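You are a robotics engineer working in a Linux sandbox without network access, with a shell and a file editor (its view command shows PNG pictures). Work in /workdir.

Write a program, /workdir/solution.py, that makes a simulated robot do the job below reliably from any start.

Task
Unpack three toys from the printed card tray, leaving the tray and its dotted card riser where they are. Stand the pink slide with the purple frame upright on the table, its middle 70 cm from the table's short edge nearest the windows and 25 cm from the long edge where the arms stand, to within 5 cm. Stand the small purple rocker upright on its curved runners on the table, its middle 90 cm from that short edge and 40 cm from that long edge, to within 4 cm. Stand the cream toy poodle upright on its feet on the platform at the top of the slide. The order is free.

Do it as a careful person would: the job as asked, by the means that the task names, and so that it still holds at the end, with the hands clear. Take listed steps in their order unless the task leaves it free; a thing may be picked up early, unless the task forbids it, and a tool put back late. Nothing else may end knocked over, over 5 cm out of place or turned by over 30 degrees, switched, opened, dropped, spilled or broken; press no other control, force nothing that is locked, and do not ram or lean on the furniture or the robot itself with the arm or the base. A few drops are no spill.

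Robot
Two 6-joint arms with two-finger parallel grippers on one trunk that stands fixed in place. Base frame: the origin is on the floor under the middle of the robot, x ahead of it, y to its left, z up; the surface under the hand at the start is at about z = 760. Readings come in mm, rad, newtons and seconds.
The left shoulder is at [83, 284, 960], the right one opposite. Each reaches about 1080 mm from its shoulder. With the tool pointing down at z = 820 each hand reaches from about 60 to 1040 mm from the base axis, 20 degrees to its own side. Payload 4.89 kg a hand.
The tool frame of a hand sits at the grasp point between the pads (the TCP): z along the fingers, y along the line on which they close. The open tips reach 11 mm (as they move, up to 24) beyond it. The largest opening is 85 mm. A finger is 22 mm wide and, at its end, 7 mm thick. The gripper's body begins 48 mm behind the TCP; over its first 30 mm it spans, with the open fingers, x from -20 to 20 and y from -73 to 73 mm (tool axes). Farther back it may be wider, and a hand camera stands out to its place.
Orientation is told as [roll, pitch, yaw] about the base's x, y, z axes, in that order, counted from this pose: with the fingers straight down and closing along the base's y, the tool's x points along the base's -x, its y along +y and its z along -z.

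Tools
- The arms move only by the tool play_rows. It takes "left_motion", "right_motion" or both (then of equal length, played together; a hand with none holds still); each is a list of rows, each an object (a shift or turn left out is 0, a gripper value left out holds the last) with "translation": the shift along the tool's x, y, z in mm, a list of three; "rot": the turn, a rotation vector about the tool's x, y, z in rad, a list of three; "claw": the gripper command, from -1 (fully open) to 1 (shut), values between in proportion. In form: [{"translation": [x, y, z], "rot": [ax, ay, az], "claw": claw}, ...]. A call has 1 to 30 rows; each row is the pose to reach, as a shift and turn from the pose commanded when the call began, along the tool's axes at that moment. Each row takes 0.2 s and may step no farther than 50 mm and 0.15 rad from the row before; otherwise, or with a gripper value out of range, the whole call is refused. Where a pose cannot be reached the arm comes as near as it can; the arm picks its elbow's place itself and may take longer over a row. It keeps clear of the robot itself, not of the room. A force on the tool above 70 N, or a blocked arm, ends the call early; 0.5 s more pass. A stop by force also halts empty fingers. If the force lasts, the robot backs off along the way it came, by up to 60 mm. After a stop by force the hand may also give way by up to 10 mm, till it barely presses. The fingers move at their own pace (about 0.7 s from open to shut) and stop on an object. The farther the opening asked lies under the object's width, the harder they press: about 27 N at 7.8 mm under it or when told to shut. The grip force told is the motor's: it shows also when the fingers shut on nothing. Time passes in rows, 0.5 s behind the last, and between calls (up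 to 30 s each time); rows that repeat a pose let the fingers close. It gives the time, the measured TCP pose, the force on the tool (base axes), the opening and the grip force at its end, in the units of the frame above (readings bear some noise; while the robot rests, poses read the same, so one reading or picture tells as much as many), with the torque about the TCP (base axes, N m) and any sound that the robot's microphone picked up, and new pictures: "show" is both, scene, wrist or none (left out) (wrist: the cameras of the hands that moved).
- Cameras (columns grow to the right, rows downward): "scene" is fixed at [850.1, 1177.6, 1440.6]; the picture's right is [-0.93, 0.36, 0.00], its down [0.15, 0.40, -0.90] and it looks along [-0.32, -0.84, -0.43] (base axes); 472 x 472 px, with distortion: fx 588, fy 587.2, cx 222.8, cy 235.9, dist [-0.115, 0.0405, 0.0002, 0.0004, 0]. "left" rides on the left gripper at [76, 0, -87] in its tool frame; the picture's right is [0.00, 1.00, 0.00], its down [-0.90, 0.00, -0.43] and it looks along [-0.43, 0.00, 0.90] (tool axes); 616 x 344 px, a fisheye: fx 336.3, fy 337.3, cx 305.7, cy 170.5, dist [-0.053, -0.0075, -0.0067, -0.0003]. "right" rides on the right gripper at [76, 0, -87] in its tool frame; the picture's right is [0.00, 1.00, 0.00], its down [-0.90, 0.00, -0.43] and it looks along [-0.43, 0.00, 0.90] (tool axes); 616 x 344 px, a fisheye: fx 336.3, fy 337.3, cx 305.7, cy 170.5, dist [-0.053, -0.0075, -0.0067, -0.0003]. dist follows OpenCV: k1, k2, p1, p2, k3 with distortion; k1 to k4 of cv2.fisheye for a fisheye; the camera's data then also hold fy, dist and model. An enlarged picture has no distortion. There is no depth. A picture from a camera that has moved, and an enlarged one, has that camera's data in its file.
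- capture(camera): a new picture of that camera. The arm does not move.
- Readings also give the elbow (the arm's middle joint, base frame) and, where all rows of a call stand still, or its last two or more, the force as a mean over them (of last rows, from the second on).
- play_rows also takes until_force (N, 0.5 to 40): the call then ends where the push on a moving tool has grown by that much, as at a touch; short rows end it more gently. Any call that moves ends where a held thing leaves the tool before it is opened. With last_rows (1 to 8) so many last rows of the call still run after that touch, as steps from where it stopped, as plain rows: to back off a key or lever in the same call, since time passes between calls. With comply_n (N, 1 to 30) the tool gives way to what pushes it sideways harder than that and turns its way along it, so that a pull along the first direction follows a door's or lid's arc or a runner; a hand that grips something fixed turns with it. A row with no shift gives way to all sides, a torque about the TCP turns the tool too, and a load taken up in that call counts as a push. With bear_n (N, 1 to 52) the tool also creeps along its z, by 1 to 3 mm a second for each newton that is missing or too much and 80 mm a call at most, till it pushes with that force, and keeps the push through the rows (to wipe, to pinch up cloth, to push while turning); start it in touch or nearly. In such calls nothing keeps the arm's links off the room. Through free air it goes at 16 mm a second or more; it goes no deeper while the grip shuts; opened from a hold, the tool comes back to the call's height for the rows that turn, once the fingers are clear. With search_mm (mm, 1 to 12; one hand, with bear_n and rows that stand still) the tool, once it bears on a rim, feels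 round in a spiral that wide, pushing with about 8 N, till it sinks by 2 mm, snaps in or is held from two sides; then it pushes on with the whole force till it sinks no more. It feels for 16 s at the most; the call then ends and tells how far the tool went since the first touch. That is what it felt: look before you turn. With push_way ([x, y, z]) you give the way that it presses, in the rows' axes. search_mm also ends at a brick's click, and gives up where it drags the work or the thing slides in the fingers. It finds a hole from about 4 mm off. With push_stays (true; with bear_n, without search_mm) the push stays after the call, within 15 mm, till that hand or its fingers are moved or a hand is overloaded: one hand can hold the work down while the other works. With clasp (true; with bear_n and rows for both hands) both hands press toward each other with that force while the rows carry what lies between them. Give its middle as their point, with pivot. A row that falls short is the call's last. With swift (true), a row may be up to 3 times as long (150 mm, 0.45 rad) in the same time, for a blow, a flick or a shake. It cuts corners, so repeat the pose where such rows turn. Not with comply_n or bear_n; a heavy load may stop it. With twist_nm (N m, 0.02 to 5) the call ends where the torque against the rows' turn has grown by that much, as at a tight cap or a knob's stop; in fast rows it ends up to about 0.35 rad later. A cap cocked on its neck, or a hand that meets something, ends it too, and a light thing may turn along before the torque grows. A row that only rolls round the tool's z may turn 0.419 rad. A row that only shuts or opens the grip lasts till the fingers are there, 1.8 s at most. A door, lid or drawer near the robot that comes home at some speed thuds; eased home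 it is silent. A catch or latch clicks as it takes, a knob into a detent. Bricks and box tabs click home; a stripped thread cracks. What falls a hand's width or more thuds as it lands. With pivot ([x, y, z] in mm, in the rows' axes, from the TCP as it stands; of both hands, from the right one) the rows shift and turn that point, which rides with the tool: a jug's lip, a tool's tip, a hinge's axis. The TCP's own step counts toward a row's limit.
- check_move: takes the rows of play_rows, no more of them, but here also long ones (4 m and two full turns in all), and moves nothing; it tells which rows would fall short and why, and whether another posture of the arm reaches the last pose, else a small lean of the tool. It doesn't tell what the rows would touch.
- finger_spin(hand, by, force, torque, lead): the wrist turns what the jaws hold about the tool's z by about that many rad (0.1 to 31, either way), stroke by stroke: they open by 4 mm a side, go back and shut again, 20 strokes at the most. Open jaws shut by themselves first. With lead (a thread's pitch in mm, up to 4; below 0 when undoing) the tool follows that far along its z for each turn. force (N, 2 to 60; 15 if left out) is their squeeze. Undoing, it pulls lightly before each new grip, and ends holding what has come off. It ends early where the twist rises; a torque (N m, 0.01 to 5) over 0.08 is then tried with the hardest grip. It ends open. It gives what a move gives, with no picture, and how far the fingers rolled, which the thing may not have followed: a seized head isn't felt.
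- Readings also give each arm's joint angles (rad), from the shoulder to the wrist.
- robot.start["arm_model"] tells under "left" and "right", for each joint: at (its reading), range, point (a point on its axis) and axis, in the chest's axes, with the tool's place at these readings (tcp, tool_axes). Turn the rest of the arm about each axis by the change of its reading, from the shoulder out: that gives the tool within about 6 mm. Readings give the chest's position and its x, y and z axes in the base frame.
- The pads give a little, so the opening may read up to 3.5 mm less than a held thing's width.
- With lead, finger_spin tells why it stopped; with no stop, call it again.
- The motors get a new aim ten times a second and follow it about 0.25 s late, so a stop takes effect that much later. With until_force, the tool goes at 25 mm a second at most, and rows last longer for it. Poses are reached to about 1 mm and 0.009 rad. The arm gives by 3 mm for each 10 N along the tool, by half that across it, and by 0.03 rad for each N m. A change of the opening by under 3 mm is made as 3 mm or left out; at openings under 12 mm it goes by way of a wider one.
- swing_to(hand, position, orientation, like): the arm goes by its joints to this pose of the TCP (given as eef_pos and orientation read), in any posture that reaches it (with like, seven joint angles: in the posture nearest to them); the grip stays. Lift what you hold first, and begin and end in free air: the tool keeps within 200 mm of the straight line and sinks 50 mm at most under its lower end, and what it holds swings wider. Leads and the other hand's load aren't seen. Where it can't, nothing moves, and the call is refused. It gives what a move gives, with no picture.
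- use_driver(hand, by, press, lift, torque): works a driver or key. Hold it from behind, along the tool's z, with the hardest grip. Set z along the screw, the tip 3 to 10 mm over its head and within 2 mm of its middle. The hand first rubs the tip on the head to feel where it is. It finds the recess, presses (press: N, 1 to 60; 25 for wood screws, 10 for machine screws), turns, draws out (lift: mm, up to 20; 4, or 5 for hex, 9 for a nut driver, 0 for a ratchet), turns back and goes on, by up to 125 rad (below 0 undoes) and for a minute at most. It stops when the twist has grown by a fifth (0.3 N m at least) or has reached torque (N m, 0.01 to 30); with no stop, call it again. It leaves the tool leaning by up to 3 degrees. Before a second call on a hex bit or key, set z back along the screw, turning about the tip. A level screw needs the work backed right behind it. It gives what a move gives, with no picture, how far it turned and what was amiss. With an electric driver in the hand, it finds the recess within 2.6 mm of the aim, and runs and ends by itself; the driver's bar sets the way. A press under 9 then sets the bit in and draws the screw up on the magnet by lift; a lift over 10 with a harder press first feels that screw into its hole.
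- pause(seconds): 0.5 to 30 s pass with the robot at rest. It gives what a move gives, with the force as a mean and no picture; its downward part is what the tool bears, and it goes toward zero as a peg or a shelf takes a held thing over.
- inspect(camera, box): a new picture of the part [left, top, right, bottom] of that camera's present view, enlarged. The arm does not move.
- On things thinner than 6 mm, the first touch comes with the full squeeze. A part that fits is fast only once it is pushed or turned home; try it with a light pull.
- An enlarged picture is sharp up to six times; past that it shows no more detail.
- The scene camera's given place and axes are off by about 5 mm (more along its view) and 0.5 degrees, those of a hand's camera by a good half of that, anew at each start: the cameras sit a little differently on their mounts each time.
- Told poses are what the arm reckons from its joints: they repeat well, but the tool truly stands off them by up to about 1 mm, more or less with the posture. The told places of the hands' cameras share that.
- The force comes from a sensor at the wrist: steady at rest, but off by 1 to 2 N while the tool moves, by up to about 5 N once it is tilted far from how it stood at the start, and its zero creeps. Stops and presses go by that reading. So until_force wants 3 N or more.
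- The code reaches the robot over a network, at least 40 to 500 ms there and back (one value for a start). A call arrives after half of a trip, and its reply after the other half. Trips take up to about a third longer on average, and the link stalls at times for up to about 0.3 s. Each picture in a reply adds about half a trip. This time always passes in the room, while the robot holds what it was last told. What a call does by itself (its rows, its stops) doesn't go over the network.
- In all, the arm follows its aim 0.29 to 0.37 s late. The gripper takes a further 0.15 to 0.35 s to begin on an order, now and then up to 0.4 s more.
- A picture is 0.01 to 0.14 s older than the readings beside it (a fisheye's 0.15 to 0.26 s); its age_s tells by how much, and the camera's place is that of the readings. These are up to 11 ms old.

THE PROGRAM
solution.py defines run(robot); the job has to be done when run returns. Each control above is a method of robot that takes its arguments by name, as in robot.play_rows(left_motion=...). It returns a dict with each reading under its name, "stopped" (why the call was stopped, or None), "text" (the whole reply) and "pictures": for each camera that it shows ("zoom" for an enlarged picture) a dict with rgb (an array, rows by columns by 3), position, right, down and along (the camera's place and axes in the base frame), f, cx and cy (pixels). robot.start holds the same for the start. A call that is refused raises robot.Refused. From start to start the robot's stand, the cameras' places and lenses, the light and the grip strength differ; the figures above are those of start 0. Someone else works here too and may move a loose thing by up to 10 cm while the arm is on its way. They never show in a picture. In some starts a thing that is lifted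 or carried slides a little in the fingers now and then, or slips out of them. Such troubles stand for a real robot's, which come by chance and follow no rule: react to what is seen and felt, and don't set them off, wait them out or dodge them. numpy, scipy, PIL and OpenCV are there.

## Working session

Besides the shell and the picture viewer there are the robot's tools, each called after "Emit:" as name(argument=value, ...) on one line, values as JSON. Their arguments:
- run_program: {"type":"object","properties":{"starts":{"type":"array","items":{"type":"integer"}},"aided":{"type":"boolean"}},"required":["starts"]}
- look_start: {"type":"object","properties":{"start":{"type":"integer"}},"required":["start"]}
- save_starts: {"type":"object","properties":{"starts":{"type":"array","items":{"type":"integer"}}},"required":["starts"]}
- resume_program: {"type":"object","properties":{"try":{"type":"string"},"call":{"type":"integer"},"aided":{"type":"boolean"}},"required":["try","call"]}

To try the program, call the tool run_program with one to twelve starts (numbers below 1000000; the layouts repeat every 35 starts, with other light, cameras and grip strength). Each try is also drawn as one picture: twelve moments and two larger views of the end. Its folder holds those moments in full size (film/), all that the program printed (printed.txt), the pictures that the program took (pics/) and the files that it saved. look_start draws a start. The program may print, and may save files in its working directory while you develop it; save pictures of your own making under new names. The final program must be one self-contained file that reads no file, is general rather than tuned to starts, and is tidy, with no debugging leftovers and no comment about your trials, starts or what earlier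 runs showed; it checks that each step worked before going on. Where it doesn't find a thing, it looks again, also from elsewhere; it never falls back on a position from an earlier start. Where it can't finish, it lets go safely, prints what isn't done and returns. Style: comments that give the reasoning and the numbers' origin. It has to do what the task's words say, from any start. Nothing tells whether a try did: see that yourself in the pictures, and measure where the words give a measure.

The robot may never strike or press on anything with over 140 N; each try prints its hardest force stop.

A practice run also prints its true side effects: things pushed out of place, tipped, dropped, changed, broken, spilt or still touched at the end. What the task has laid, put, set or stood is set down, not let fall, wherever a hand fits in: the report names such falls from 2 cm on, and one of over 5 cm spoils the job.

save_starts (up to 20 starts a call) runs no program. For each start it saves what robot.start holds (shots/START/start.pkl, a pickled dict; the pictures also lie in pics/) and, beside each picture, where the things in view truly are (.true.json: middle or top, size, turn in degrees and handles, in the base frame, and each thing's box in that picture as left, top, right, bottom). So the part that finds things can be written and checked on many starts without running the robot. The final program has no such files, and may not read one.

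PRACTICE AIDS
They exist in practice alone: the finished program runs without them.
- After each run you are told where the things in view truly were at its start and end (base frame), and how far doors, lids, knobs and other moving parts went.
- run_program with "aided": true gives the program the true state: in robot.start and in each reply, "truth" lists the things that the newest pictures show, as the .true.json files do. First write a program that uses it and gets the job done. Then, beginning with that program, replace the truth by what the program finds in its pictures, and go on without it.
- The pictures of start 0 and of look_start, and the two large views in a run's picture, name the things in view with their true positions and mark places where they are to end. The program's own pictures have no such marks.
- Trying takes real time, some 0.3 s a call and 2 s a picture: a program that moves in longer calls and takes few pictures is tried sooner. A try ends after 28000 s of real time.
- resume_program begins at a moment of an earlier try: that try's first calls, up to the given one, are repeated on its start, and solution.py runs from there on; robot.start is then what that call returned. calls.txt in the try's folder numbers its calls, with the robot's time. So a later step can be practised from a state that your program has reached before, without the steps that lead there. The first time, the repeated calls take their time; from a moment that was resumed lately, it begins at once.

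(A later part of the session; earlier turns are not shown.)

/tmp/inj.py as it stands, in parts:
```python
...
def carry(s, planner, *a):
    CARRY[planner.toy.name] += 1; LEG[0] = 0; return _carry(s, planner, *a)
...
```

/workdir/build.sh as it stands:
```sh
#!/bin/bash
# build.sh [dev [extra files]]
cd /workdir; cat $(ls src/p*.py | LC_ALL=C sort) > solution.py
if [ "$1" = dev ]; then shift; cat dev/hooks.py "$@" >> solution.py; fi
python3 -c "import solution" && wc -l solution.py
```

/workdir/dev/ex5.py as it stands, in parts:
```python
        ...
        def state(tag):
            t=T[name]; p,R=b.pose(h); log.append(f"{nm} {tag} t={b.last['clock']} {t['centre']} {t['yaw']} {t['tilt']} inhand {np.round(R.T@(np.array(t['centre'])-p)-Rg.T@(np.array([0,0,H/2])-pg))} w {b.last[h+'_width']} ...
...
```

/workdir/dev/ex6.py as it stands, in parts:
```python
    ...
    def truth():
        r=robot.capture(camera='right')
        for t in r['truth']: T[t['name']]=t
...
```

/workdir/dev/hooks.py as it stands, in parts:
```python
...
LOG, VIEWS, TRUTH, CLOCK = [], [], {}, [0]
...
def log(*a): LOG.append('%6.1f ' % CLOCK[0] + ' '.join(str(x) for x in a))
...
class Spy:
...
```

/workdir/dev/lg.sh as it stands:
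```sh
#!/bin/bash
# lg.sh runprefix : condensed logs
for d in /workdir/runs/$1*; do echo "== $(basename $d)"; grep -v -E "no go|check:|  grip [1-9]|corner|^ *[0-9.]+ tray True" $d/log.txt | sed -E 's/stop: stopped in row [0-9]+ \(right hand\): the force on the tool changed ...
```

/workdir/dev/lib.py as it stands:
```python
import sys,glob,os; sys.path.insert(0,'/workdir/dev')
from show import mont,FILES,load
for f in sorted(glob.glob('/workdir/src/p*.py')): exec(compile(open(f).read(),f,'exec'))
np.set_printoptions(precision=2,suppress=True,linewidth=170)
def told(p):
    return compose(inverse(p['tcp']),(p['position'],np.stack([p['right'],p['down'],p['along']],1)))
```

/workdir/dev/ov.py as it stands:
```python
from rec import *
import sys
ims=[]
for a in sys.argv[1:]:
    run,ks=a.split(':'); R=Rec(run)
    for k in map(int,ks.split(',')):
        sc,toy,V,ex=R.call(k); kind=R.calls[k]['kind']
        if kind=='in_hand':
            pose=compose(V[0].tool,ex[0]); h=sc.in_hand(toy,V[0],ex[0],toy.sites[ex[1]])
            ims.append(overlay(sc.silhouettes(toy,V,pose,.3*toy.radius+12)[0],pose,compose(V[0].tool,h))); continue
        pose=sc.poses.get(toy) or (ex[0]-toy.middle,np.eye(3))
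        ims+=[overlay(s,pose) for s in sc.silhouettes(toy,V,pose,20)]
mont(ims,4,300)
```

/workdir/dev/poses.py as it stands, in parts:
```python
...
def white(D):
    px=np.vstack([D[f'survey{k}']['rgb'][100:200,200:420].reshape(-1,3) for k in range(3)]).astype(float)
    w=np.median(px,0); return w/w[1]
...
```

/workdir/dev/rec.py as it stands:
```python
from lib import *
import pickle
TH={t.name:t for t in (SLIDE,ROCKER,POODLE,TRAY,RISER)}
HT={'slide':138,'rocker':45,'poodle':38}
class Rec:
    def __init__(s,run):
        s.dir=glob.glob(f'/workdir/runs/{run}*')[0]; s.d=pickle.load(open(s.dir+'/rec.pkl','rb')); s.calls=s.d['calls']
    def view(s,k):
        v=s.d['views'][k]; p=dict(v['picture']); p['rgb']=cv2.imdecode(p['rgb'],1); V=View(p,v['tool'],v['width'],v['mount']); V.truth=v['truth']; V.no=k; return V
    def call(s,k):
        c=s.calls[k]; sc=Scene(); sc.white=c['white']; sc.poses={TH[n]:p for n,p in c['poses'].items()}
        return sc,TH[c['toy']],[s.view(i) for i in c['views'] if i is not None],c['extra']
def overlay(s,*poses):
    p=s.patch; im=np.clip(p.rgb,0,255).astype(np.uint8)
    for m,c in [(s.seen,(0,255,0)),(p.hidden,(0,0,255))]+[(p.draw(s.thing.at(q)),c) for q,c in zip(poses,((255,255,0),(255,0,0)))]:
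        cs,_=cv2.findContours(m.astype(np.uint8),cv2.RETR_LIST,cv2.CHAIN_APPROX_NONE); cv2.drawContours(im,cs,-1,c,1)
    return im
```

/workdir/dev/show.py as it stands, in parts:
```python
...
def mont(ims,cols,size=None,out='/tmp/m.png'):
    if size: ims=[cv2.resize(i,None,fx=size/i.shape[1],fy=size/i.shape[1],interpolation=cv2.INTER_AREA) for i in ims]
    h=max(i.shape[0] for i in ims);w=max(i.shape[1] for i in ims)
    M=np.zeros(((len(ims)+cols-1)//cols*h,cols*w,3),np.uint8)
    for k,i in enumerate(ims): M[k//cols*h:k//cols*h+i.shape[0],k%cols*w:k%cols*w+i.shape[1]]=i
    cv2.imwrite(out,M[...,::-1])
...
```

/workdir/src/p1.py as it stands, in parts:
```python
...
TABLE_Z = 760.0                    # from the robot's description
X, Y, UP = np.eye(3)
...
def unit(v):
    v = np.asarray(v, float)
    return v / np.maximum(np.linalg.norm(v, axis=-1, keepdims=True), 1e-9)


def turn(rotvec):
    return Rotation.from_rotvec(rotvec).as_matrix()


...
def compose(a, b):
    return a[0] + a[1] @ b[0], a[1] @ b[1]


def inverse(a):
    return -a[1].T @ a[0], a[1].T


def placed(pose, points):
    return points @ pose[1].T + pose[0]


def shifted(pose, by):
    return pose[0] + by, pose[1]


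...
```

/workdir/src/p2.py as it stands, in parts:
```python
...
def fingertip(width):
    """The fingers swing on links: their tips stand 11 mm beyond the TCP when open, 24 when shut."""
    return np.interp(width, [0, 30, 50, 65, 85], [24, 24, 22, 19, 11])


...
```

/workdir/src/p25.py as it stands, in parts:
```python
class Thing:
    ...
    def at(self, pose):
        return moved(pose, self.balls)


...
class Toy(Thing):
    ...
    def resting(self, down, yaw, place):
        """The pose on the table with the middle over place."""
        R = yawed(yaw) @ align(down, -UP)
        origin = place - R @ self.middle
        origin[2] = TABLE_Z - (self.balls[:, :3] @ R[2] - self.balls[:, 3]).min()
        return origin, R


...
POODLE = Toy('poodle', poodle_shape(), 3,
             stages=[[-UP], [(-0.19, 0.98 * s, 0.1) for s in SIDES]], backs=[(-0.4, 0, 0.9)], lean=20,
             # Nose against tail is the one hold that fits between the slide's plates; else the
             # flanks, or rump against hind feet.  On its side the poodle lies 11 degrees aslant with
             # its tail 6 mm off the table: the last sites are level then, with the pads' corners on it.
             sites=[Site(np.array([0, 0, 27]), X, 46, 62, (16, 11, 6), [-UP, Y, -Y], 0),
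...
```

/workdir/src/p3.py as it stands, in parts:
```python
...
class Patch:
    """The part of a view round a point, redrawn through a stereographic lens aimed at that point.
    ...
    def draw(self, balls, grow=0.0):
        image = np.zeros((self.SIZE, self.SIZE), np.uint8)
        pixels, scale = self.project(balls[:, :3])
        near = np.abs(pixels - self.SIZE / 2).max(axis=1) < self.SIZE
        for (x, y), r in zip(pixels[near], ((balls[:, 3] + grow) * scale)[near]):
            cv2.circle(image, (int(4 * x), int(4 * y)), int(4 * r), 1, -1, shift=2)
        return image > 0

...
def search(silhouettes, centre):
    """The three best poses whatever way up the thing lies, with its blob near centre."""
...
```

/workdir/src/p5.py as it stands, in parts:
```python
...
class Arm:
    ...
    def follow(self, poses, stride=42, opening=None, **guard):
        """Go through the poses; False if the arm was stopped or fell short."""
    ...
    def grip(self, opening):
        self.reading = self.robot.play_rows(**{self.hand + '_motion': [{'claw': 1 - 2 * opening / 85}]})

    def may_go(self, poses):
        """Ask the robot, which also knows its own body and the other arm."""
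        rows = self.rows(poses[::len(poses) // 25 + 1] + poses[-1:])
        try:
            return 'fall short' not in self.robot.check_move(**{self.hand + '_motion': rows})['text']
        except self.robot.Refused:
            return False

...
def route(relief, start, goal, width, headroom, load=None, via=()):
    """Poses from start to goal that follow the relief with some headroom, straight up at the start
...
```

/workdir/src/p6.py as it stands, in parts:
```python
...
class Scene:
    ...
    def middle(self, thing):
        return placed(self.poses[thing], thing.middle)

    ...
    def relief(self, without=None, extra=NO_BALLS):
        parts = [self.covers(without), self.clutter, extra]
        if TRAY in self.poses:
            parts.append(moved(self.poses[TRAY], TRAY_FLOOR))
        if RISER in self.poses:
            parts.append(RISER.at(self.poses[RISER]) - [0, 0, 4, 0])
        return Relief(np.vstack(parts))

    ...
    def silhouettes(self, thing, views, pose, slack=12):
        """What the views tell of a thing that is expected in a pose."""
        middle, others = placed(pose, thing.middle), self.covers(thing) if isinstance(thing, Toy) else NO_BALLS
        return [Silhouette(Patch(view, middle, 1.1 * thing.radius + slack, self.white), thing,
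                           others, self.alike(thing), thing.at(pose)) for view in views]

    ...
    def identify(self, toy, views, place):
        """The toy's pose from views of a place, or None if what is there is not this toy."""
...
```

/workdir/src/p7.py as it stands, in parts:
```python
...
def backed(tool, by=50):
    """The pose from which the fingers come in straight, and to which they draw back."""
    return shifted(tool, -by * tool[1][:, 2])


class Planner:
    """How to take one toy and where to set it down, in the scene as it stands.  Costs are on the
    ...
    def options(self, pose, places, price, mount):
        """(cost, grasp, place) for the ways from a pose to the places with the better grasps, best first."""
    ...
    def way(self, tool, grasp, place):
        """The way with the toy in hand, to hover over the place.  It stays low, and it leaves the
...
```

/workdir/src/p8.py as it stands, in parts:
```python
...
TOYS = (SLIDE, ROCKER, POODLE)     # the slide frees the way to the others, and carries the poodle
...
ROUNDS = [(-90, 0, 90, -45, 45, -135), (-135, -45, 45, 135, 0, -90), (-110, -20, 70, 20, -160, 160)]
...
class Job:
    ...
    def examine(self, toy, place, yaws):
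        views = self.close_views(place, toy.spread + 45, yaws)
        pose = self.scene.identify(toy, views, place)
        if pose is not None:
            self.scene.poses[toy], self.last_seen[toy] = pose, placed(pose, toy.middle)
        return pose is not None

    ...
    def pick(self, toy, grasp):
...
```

```bash
cd /workdir; dev/lg.sh 014_start22 115 | awk '/INJECT drop poodle/{f=1} f' | grep -v -E "identify.*(slide|rocker)|confirm|in_hand" | head -40; cd dev; python3 - <<'E'
from rec import *
R=Rec('014_start20'); ims=[]
for k in (44,46):
    sc,toy,V,ex=R.call(k); ims.append(V[0].picture['rgb'])
sc,toy,V,ex=R.call(43)
for s in sc.silhouettes(toy,V,sc.poses[toy],8): ims.append(overlay(s,sc.identify(toy,V,ex[0])))
mont(ims,5,300)
E
```

```text
 670.3 INJECT drop poodle [631 11 837] y74 t0 
 674.0 grip 0 -> 0.0 26.5 z 851.4
 697.7 identify @45 poodle 3 c0.44 NONE at [ 641.1 -117.5 780. ]
 739.3 identify @46 poodle 3 c0.05 [631 9 779] y76 t0 | err [0 0 0] y+1 t0/0
 812.2 grip 0 -> 45.8 34.5 z 793.5
 812.2 PICK poodle site 0 z [ 0. -0. -10.] x [ 0. 10. -0.] c0.0 True
 820.1 replan [739 153 779] y80 t0 
 824.2 replan [789 154 779] y80 t0 
 836.0 #440 touch F [0.1, 0.0, 2.4] at [774.1, 156.3, 791.5]
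 836.0 SET poodle True [788 154 779] y80 t0 
 846.8 identify @56 poodle 1 c0.43 NONE at [788.4 153.8 779.1]
 897.9 identify @57 poodle 3 c0.43 [763 143 771] y88 t95 | err [0 0 1] y+1 t95/96
 944.8 grip 0 -> 22.0 34.1 z 787.4
 948.9 PICK poodle site 4 z [-2. 8. -6.] x [-1. 6. 8.] c1.3 False
 969.3 identify @60 poodle 3 c0.44 [780 153 771] y128 t95 | err [0 0 1] y+1 t95/96
1018.9 grip 0 -> 19.9 34.6 z 796.6
1023.0 PICK poodle site 4 z [-2. 10. -1.] x [-0. 1. 10.] c1.5 False
1033.2 identify @63 poodle 2 c0.10 [784 155 771] y170 t95 | err [0 1 1] y+1 t95/96
1049.5 grip 0 -> 24.1 34.8 z 795.5
1053.6 PICK poodle site 4 z [-2. 10. -1.] x [-0. 1. 10.] c1.5 False
1059.1 identify @65 poodle 1 c0.07 NONE at [784. 154.4 771. ]
1077.3 identify @66 poodle 2 c0.08 [783 154 771] y-161 t95 | err [-1 0 1] y+0 t95/96
1099.6 grip 0 -> 20.3 35.1 z 786.7
1103.9 PICK poodle site 4 z [-2. 8. -6.] x [-1. 6. 8.] c1.3 False
1111.4 identify @68 poodle 1 c0.06 NONE at [783.4 153.9 771. ]
1123.5 identify @69 poodle 1 c0.06 NONE at [768.5 163.8 790. ]
1123.5 identify @70 poodle 0 c0.06 NONE at [845.3 364.7 790. ]
1123.5 identify @71 poodle 0 c0.06 NONE at [914.7 353.8 790. ]
1167.4 identify @72 poodle 2 c0.10 [783 165 771] y-120 t95 | err [-1 0 1] y+0 t95/96
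1167.4 NO MOVE poodle
1229.6 identify @75 poodle 1 c0.10 NONE at [782.8 164.7 771. ]
1272.6 identify @76 poodle 2 c0.09 [783 165 771] y-120 t95 | err [-1 0 1] y+0 t95/96
1272.6 NO MOVE poodle
1334.9 identify @79 poodle 1 c0.10 NONE at [783. 164.6 771. ]
1377.9 identify @80 poodle 2 c0.10 [783 165 771] y-119 t95 | err [-1 0 1] y+1 t95/96
1377.9 NO MOVE poodle
1440.1 identify @83 poodle 1 c0.09 NONE at [783.5 164.5 771. ]
1483.3 identify @84 poodle 2 c0.10 [783 165 771] y-119 t95 | err [-1 0 1] y+1 t95/96
1483.3 NO MOVE poodle
1488.1 end cpu 116
```

View /tmp/m.png

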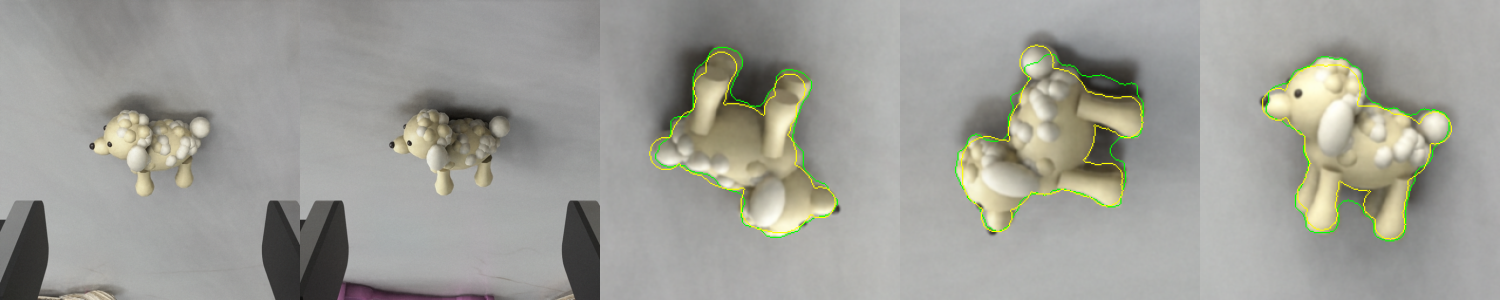

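```bash
cd /workdir; sed -n '345,356p' runs/014_start20/calls.txt | cut -c1-110; cd dev; python3 - <<'E'
from rec import *
R=Rec('014_start20'); sc,toy,V,ex=R.call(43); m=R.d['views'][V[0].no]['mount']
L=lambda p:'(np.array(%s),np.array(%s))'%(p[0].tolist(),p[1].tolist())
open('/tmp/state.py','w').write('\nMOUNT=%s\nWHITE=np.array(%s)\nPOSES={%s}\n'%(L(m),sc.white.tolist(),','.join('%s:%s'%(t.name.upper(),L(p)) for t,p in sc.poses.items())))
E
cat > ex7.py <<'E'
def lying_grasp(pose, tilt, h, off, phi, flip=False):
    c = pose[1] @ turn(Y * np.radians(-phi)) @ X; c = unit(c * [1, 1, 0]); b = np.cross(UP, c)
    if b @ pose[1][:, 2] < 0: b = -b
    t = np.radians(tilt); z = -UP * np.cos(t) - b * np.sin(t); a = b * np.cos(t) - UP * np.sin(t)
    tail = placed(pose, np.array([-19.3, 0, 27.3])); mid = placed(pose, np.array([0, 0, 27.]))
    corner = tail + c * ((mid - tail) @ c) + b * off; corner[2] = TABLE_Z + h
    p = corner - 11 * a - z * fingertip(45)
    out = []
    for x in (-a, a): out.append((p, np.stack([x, np.cross(z, x), z], axis=1)))
    return out
def work(job):
    sc, arm = job.scene, job.arm
    arm.mount, sc.white, sc.poses = MOUNT, WHITE, dict(POSES); sc.corner = (np.array([250, -950, 760.]), np.eye(3))
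    job.last_seen = {t: sc.middle(t) for t in TOYS}
    for k, tr in enumerate(TRIALS):
        if not job.examine(POODLE, job.last_seen[POODLE], ROUNDS[0] + ROUNDS[2]): log('lost'); continue
        pose = sc.poses[POODLE]
        if np.linalg.norm(sc.middle(POODLE)[:2] - [600, 60]) > 30 or k == 0:   # relay in the middle, back toward the robot's right
            pl = Planner(sc, POODLE, [])
            down = max(POODLE.rests, key=lambda d: -pose[1][2] @ d)
            places = [p for p in (POODLE.resting(down, y, np.array([600, 60, 760.])) for y in range(0, 360, 20)) if p[1][0, 2] < -0.9]
            for c, g, place in pl.options(pose, places, lambda g: g.cost if g.site is POODLE.sites[2] else 99, arm.mount):
                tool = compose(pose, g.tool); wi, wo = route(sc.relief(), arm.pose, backed(tool), 50, 40), pl.way(tool, g, place)
                if wi and wo:
                    arm.follow(wi, 30, 50)
                    if job.pick(POODLE, g): job.carry(pl, g, place, wo)
                    break
            if not job.examine(POODLE, job.last_seen[POODLE], ROUNDS[0] + ROUNDS[2]): log('lost'); continue
            pose = sc.poses[POODLE]
        for tool in lying_grasp(pose, *tr):
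            wi = route(sc.relief(), arm.pose, backed(tool), 58, 40)
            if wi and arm.may_go([*wi, tool]): break
        else: log('no way', tr); continue
        arm.follow(wi, 30, 58); ok = arm.follow([tool], 5, until_force=6); arm.grip(0); f = arm.reading['right_wrist_force']; w = arm.width
        arm.view(sc.middle(POODLE), 45)
        arm.follow([shifted(tool, 15 * UP)], 10); arm.view(sc.middle(POODLE) + 15 * UP, 45); log('TRIAL', tr, ok, 'w', w, arm.width, 'F', f, 'z err', arm.pose[0][2] - 15 - tool[0][2], TRUTH['toy poodle']['centre'], TRUTH['toy poodle']['tilt'])
        arm.follow([shifted(tool, 1.5 * UP)], 5, until_force=6); arm.grip(60); arm.follow([backed(arm.pose)], 12)
Job.work = work
TRIALS = [(25, .5, 1.5, 0), (25, 2, 1.5, 0), (25, .5, 4.5, 0), (25, .5, -1.5, 0), (45, .5, 0, 0), (25, .5, 1.5, 8), (25, 0.5, -5, 11), (10, 1, 5, 0)]
E
cd ..; ./build.sh dev /tmp/state.py dev/ex7.py
```

```text
345 639.8 s play_rows
346 641.1 s play_rows
347 643.1 s play_rows
348 643.3 s check_move
349 644.5 s play_rows
350 650.5 s play_rows
351 656.4 s play_rows
352 662.4 s play_rows
353 664.0 s play_rows
354 664.1 s inspect
355 664.3 s check_move
356 665.5 s play_rows
1584 solution.py
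```

```bash
cd /workdir; cat > dev/resume.py <<'E'
_spy = Spy.__init__
def spy(s, robot):
    _spy(s, robot); s.start = dict(robot.start); s.start['pictures'] = robot.capture(camera='right')['pictures']
Spy.__init__ = spy
E
./build.sh dev dev/resume.py /tmp/state.py dev/ex7.py
```

```text
1588 solution.py
```

Emit:
resume_program(try="014_start20", call=347, aided=true)

```text
start 20: the program ran to its end; ended at 1157 s after 243 calls; force stops 0; side effects: puppy tipped; picture: runs/015_start20/film.png
truly, at the start (base frame, mm): toy rocker middle [260.0, 70.0, 809.0], turned 72.0 degrees; marble table centre top [680.0, 60.0, 760.0], turned 90.0 degrees; toy slide middle [388.0, 98.0, 794.0], turned 72.0 degrees; marble table window end top [600.0, -480.0, 760.0], turned 90.0 degrees; toy poodle middle [278.0, 136.0, 811.0], turned -80.0 degrees; slide platform top [390.0, 161.0, 794.0], turned 72.0 degrees; big doll head middle [746.0, 322.0, 775.0], turned to -0.0 degrees (shut 0.0, open 50.0); tray front tab middle [573.0, 402.0, 774.0], turned to 38.0 degrees (shut 0.0, open 85.0); red dress doll head middle [873.0, 220.0, 870.0], turned to 0.3 degrees (shut 0.0, open 50.0); big doll left arm middle [814.0, 370.0, 773.0], turned to -2.0 degrees (shut 0.0, open 170.0); big doll middle [817.0, 343.0, 775.0], turned 103.0 degrees; red dress doll right arm middle [895.0, 207.0, 876.0], turned to 45.5 degrees (shut 0.0, open 170.0); big doll right arm middle [827.0, 317.0, 772.0], turned to -4.0 degrees (shut 0.0, open 170.0); cut plastic tie middle [511.0, 321.0, 765.0], turned 90.0 degrees; red dress doll left arm middle [896.0, 224.0, 849.0], turned to 44.2 degrees (shut 0.0, open 170.0); red dress doll middle [889.0, 208.0, 858.0],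 turned 84.0 degrees
truly, at the end (base frame, mm): toy rocker middle [652.0, -70.0, 783.0], turned 62.0 degrees; marble table centre top [680.0, 60.0, 760.0], turned 90.0 degrees; toy slide middle [493.0, -257.0, 829.0], turned 19.0 degrees; marble table window end top [600.0, -480.0, 760.0], turned 90.0 degrees; toy poodle middle [611.0, 62.0, 770.0], turned 57.0 degrees; slide platform top [551.0, -238.0, 847.0], turned 19.0 degrees; tray front flap middle [512.0, 173.0, 771.0], turned to 13.9 degrees (shut 0.0, open 85.0); red dress doll head middle [873.0, 220.0, 870.0], turned to 0.3 degrees (shut 0.0, open 50.0); red dress doll right arm middle [895.0, 207.0, 876.0], turned to 45.5 degrees (shut 0.0, open 170.0); red dress doll middle [889.0, 208.0, 858.0], turned 84.0 degrees; toy swing middle [901.0, 200.0, 865.0], turned 100.0 degrees; red dress doll left arm middle [896.0, 224.0, 849.0], turned to 44.2 degrees (shut 0.0, open 170.0); red dress doll right leg middle [921.0, 191.0, 858.0], turned to 66.0 degrees (shut 0.0, open 90.0); cut plastic tie middle [512.0, 324.0, 765.0], turned 89.0 degrees; red dress doll left leg middle [918.0, 188.0, 837.0], turned to 25.0 degrees (shut 0.0, open 90.0); printed card tray middle [375.0, 206.0, 808.0], turned 73.0 degrees
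truly, parts that move: big doll head turns from 0 (shut) to 50 (open) degrees: -0 at the start, -0 to -0 on the way, -0 at the end; tray front tab turns from 0 (shut) to 85 (open) degrees: 38 at the start, 38 to 38 on the way, 38 at the end; red dress doll head turns from 0 (shut) to 50 (open) degrees: 0.3 at the start, 0.3 to 0.3 on the way, 0.3 at the end; big doll left arm turns from 0 (shut) to 170 (open) degrees: -2 at the start, -2 to -2 on the way, -2 at the end; red dress doll right arm turns from 0 (shut) to 170 (open) degrees: 45.5 at the start, 45.5 to 45.5 on the way, 45.5 at the end; big doll right arm turns from 0 (shut) to 170 (open) degrees: -4 at the start, -4 to -4 on the way, -4 at the end; red dress doll left arm turns from 0 (shut) to 170 (open) degrees: 44.2 at the start, 44.2 to 44.2 on the way, 44.2 at the end; blue dress doll head turns from 0 (shut) to 50 (open) degrees: 0.9 at the start, 0.9 to 0.9 on the way, 0.9 at the end
Not in place: poodle
```

```bash
cd /workdir; dev/lg.sh 015 150 | grep -E "TRIAL|no way|lost|touch|PICK|identify" | cut -c1-150; cd dev; python3 - <<'E'
from rec import *
R=Rec('015'); used={v for c in R.calls for v in c['views']}
ks=[k for k in range(len(R.d['views'])) if k not in used]
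mont([R.view(k).picture['rgb'] for k in ks[1::2]],4,330)
E
```

```text
 678.8 identify @0 poodle 3 c0.10 [646 97 771] y-15 t95 | err [0 0 1] y-1 t95/96
 691.0 PICK poodle site 2 z [ -2. -10. 0.] x [10. -2. 0.] c3.0 True
 703.7 #29 touch F [0.6, 0.2, 1.7] at [598.0, 72.0, 791.5]
 738.3 identify @6 poodle 3 c0.08 [601 61 771] y-72 t95 | err [1 0 1] y-1 t95/96
 755.4 TRIAL (25, 0.5, 1.5, 0) True w 44.9 44.9 F [1.9, -0.8, 3.0] z err -0.14072608747233062 [600.0, 61.0, 785.0] 96
 797.8 identify @7 poodle 3 c0.08 [601 61 771] y-72 t95 | err [1 0 1] y-1 t95/96
 815.5 TRIAL (25, 2, 1.5, 0) True w 44.9 44.9 F [2.0, -1.0, 3.0] z err -0.3407260874722624 [601.0, 61.0, 785.0] 96
 858.1 identify @8 poodle 3 c0.09 [601 61 771] y-72 t95 | err [0 0 1] y-1 t95/96
 875.4 TRIAL (25, 0.5, 4.5, 0) True w 44.9 44.9 F [1.9, -0.9, 3.3] z err -0.7407260874723534 [602.0, 61.0, 785.0] 96
 918.1 identify @9 poodle 3 c0.10 [603 60 771] y-72 t95 | err [ 1 -1 1] y+0 t95/96
 935.0 TRIAL (25, 0.5, -1.5, 0) True w 44.9 44.9 F [1.9, -1.0, 3.1] z err -0.14072608747233062 [603.0, 60.0, 785.0] 96
 977.4 identify @10 poodle 3 c0.11 [604 61 771] y-72 t95 | err [1 0 1] y+0 t95/96
 994.7 TRIAL (45, 0.5, 0, 0) True w 18.8 18.8 F [3.3, -1.4, 4.9] z err -2.8880771697492946 [612.0, 64.0, 784.0] 98
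1037.2 identify @11 poodle 3 c0.38 [611 62 771] y-122 t95 | err [ 0 -1 1] y-1 t95/96
1049.7 TRIAL (25, 0.5, 1.5, 8) True w 44.4 44.4 F [2.1, 0.2, 5.2] z err -0.5407260874723079 [611.0, 62.0, 784.0] 96
1087.3 identify @12 poodle 3 c0.11 [612 61 771] y-121 t95 | err [ 0 -1 1] y-1 t95/96
1099.6 TRIAL (25, 0.5, -5, 11) True w 43.6 43.6 F [2.1, 0.8, 2.5] z err -0.6407260874723306 [611.0, 61.0, 784.0] 96
1137.3 identify @13 poodle 3 c0.11 [612 61 771] y-124 t95 | err [ 0 -1 1] y-1 t95/96
1150.0 TRIAL (10, 1, 5, 0) True w 44.9 44.9 F [1.2, 0.2, 1.3] z err 0.13169560288918092 [611.0, 62.0, 785.0] 96
```

View /tmp/m.png

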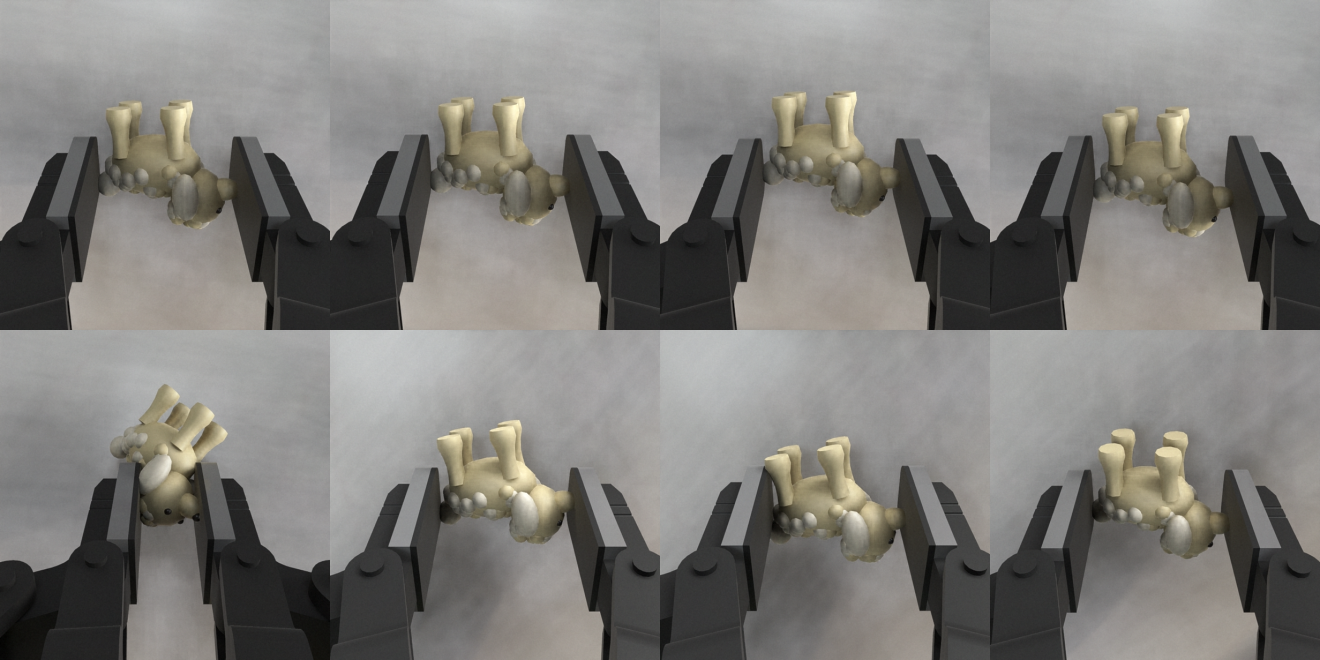

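```bash
cd /workdir; awk '$1>739 && $1<900' runs/014_start22/log.txt | sed -E 's/  +/ /g' | cut -c1-140 | head -50
```

```text
 739.3 identify @46 poodle 3 c0.05 [631 9 779] y76 t0 | err [0 0 0] y+1 t0/0
 746.0 no go [ 517.2 157.9 1169.3] 0
 746.0 tray True [(array([475.9, 251.7]), 72, [477.0, 253.0, 808.0]), (array([355.4, 151. ]), 72, [357.0, 153.0, 777.0])]
 771.6 identify @47 slide 3 c0.18 [ 592 -196 829] y30 t0 | err [-1 1 0] y+0 t0/0
 798.7 identify @48 rocker 3 c0.10 [741 6 782] y31 t0 | err [ 0 0 -1] y+1 t0/4
 806.5 confirm @49 poodle c0.08 [632 9 779] y75 t0 | err [1 0 0] y+0 t0/0
 812.2 grip 0 -> 45.8 34.5 z 793.5
 812.2 PICK poodle site 0 z [ 0. -0. -10.] x [ 0. 10. -0.] c0.0 True
 814.1 in_hand @50 same w 45.8 [631 9 851] y76 t0 | err [0 0 0] y+0 t0/0
 818.0 in_hand @51 same w 45.8 [ 642 -132 931] y39 t0 | err [ 0 -1 0] y+1 t0/1
 820.1 in_hand @52 CHANGED w 45.8 [ 648 -173 934] y30 t15 | err [ 3 -7 2] y+1 t15/0
 820.1 replan [739 153 779] y80 t0 
 824.2 in_hand @53 CHANGED w 45.8 [686 -30 885] y51 t33 | err [ 3 -2 -5] y+1 t33/7
 824.2 replan [789 154 779] y80 t0 
 828.0 in_hand @54 same w 45.8 [737 61 844] y68 t16 | err [ 4 -1 -3] y+1 t16/23
 831.3 in_hand @55 same w 45.8 [788 154 799] y80 t0 | err [ 4 -1 -2] y+1 t0/39
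 836.0 #440 stop: stopped in row 17 (right hand): the force on the tool change F [0.1, 0.0, 2.4] at [774.1, 156.3, 791.5]
 836.0 SET poodle True [788 154 779] y80 t0 
 837.6 grip 62 -> 62.3 0.1 z 791.5
 839.7 no go [789. 217.6 991.4] -90
 839.7 no go [724.6 154.4 991.4] 0
 839.7 no go [787.8 89.9 991.4] 90
 839.7 no go [743.7 199.4 991.4] -45
 846.8 no go [834. 198.5 991.4] -135
 846.8 identify @56 poodle 1 c0.43 NONE at [788.4 153.8 779.1]
 846.8 no go [ 637.3 88.5 1145.5] 0
 846.8 no go [ 610.4 187.4 1167.4] 0
 851.9 no go [ 560.4 247.4 1127.4] 0
 878.0 no go [ 773.4 203.7 1002.3] -110
 897.9 identify @57 poodle 3 c0.43 [763 143 771] y88 t95 | err [0 0 1] y+1 t95/96
```

```bash
cd /workdir/dev; python3 ov.py 014_start22:50,51,52,53,54,55 012_start5:32,33
```

```text
(no output)
```

View /tmp/m.png

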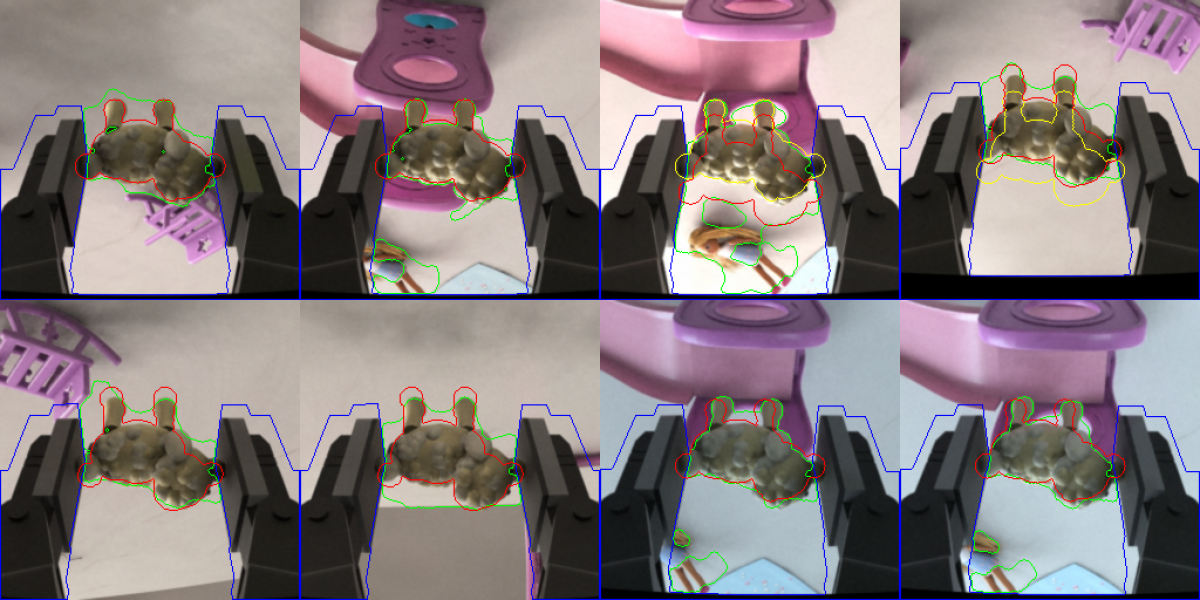

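```bash
cd /workdir; grep -H "CHANGED" runs/01[2-4]*/log.txt | sed -E 's/runs.//; s/.log.txt//; s/  +/ /g' | cut -c1-130; python3 - <<'E'
import glob,re,collections
n=collections.Counter()
for f in sorted(glob.glob('/workdir/runs/01[1-4]*/log.txt')):
    toy=None; worst={}
    for l in open(f):
        m=re.search(r'PICK (\w+) site (\d)',l)
        if m: toy=m[1]+m[2]
        m=re.search(r'in_hand @(\d+) same w ([\d.]+).*err \[(.*)\] y(\S+) t(\d+)/(\d+)',l)
        if m:
            n[toy]+=1; e=max(abs(int(x)) for x in m[3].split()); d=abs(int(m[5])-int(m[6]))
            if e>3 or d>6: worst[toy]=max(worst.get(toy,(0,)),(d,e,m[2],m[1]))
    print(f.split('/')[-2],worst)
print(n)
E
```

```text
012_start1: 127.2 in_hand @9 CHANGED w 63.7 [ 538 -177 880] y65 t24 | err [ 2 -3 -8] y+1 t24/27
012_start4: 104.2 in_hand @6 CHANGED w 64.8 [638 80 841] y72 t113 | err [-3 0 4] y+0 t113/118
014_start21: 288.7 in_hand @20 CHANGED w 26.0 [448 80 800] y72 t89 | err [-3 -5 14] y+2 t89/89
014_start21: 293.3 in_hand @21 CHANGED w 26.0 [574 49 800] y72 t89 | err [-1 -3 3] y+2 t89/89
014_start22: 820.1 in_hand @52 CHANGED w 45.8 [ 648 -173 934] y30 t15 | err [ 3 -7 2] y+1 t15/0
014_start22: 824.2 in_hand @53 CHANGED w 45.8 [686 -30 885] y51 t33 | err [ 3 -2 -5] y+1 t33/7
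011_start0 {'slide0': (1, 7, '63.6', '7')}
012_start1 {'slide0': (3, 8, '63.7', '10')}
012_start4 {'slide0': (2, 6, '63.2', '9')}
012_start5 {}
013_start20 {}
013_start21 {}
013_start22 {}
014_start20 {'slide0': (0, 4, '64.8', '14')}
014_start21 {}
014_start22 {'poodle0': (39, 4, '45.8', '55')}
Counter({'slide0': 52, 'rocker1': 31, 'poodle0': 29, 'rocker0': 26, 'poodle2': 4})
```

```bash
cd /workdir/dev; python3 ov.py 014_start21:19,20,21,22; cat > t_ncc.py <<'E'
from rec import *
def look(sc,toy,view,held):
    pose=compose(view.tool,held); p=Patch(view,placed(pose,toy.middle),1.4*toy.radius+12,sc.white)
    g=np.log(p.rgb.sum(axis=2)+30); hp=cv2.GaussianBlur(g,(0,0),1.2)-cv2.GaussianBlur(g,(0,0),4)
    return hp,p.draw(toy.at(pose))&~p.hidden
for d in sorted(glob.glob('/workdir/runs/01[1-4]*/rec.pkl')):
    run=d.split('/')[-2]; R=Rec(run); prev=None; out=[]
    for k,c in enumerate(R.calls):
        if c['kind']!='in_hand': prev=None; continue
        sc,toy,V,ex=R.call(k); held=ex[0]
        t=V[0].truth.get('toy '+toy.name); loc=t and placed(inverse(V[0].tool),np.array(t['centre']))
        if prev is not None and t:
            a,m=look(sc,toy,prev[0],held); b,m2=look(sc,toy,V[0],held); m&=m2
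            out.append('%s%d:%.2f(%.0f)'%(toy.name[0],k,np.corrcoef(a[m],b[m])[0,1],np.linalg.norm(loc-prev[1])))
        prev=(V[0],loc) if t else None
    if out: print(run,' '.join(out))
E
python3 t_ncc.py
```

```text
011_start0 s6:0.98(1) s7:0.96(1) s8:0.96(1) s9:0.96(1) r14:0.62(0) r15:0.99(1) r19:0.95(0) r20:0.63(2) p25:0.77(1) p26:0.37(2) p31:0.63(1) p32:0.64(1)
012_start1 s6:0.71(4) s7:0.98(1) s8:0.98(1) s9:0.94(1) s10:0.95(0) s11:0.97(1) r16:0.65(0) r17:0.75(1) r18:0.92(1) r22:0.97(1) r23:0.97(1) r24:0.83(1) r25:0.91(1) p30:0.82(1) p31:0.67(1) p32:0.84(1) p33:0.90(1)
012_start4 s6:0.37(24) s7:0.63(4) s8:0.81(1) s9:0.94(1) s13:0.89(1) s14:0.91(1) s15:0.90(1) s16:0.90(1) r21:0.75(1) r22:0.46(2) r23:0.87(1) r27:0.98(1) r28:0.96(0) r29:0.91(1) r30:0.86(0) p35:0.66(1) p36:0.48(1) p37:0.62(1) p38:0.59(1)
012_start5 s6:0.94(1) s7:0.98(1) s8:0.98(1) s9:0.96(1) s10:0.94(1) s11:0.99(1) r16:0.59(1) r17:0.73(1) r18:0.88(1) r22:0.98(1) r23:0.98(0) r24:0.37(2) r25:0.89(1) p30:0.18(2) p31:0.48(1) p32:0.81(1) p33:0.92(1)
013_start20 s6:0.95(0)
014_start20 s6:0.94(0) s12:0.98(0) s13:0.93(1) s14:0.90(1) s15:0.92(1) r20:0.71(1) r21:0.81(1) r22:0.89(1) r26:0.97(0) r27:0.97(1) p40:0.96(1) p41:0.88(0) p42:0.99(1)
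014_start21 s6:0.93(1) s7:0.99(2) s8:0.97(2) s12:0.92(1) s13:0.95(1) s14:0.94(1) s15:0.98(1) r20:-0.13(25) r21:0.48(1) r22:0.96(1) r26:0.97(1) r27:0.98(1) r28:0.85(1) r29:0.77(0) p34:0.63(0) p35:0.60(1) p36:0.84(0)
014_start22 s11:0.94(1) s12:0.98(1) s13:0.96(0) s14:0.97(1) s15:0.95(1) s16:0.99(1) r21:0.68(0) r30:0.65(1) r31:0.83(1) r35:0.98(1) r36:0.98(1) r37:0.92(1) r38:0.82(0) p43:0.65(1) p44:0.52(1) p51:0.76(1) p52:0.91(1) p53:0.91(1) p54:0.91(1) p55:0.89(1)
```

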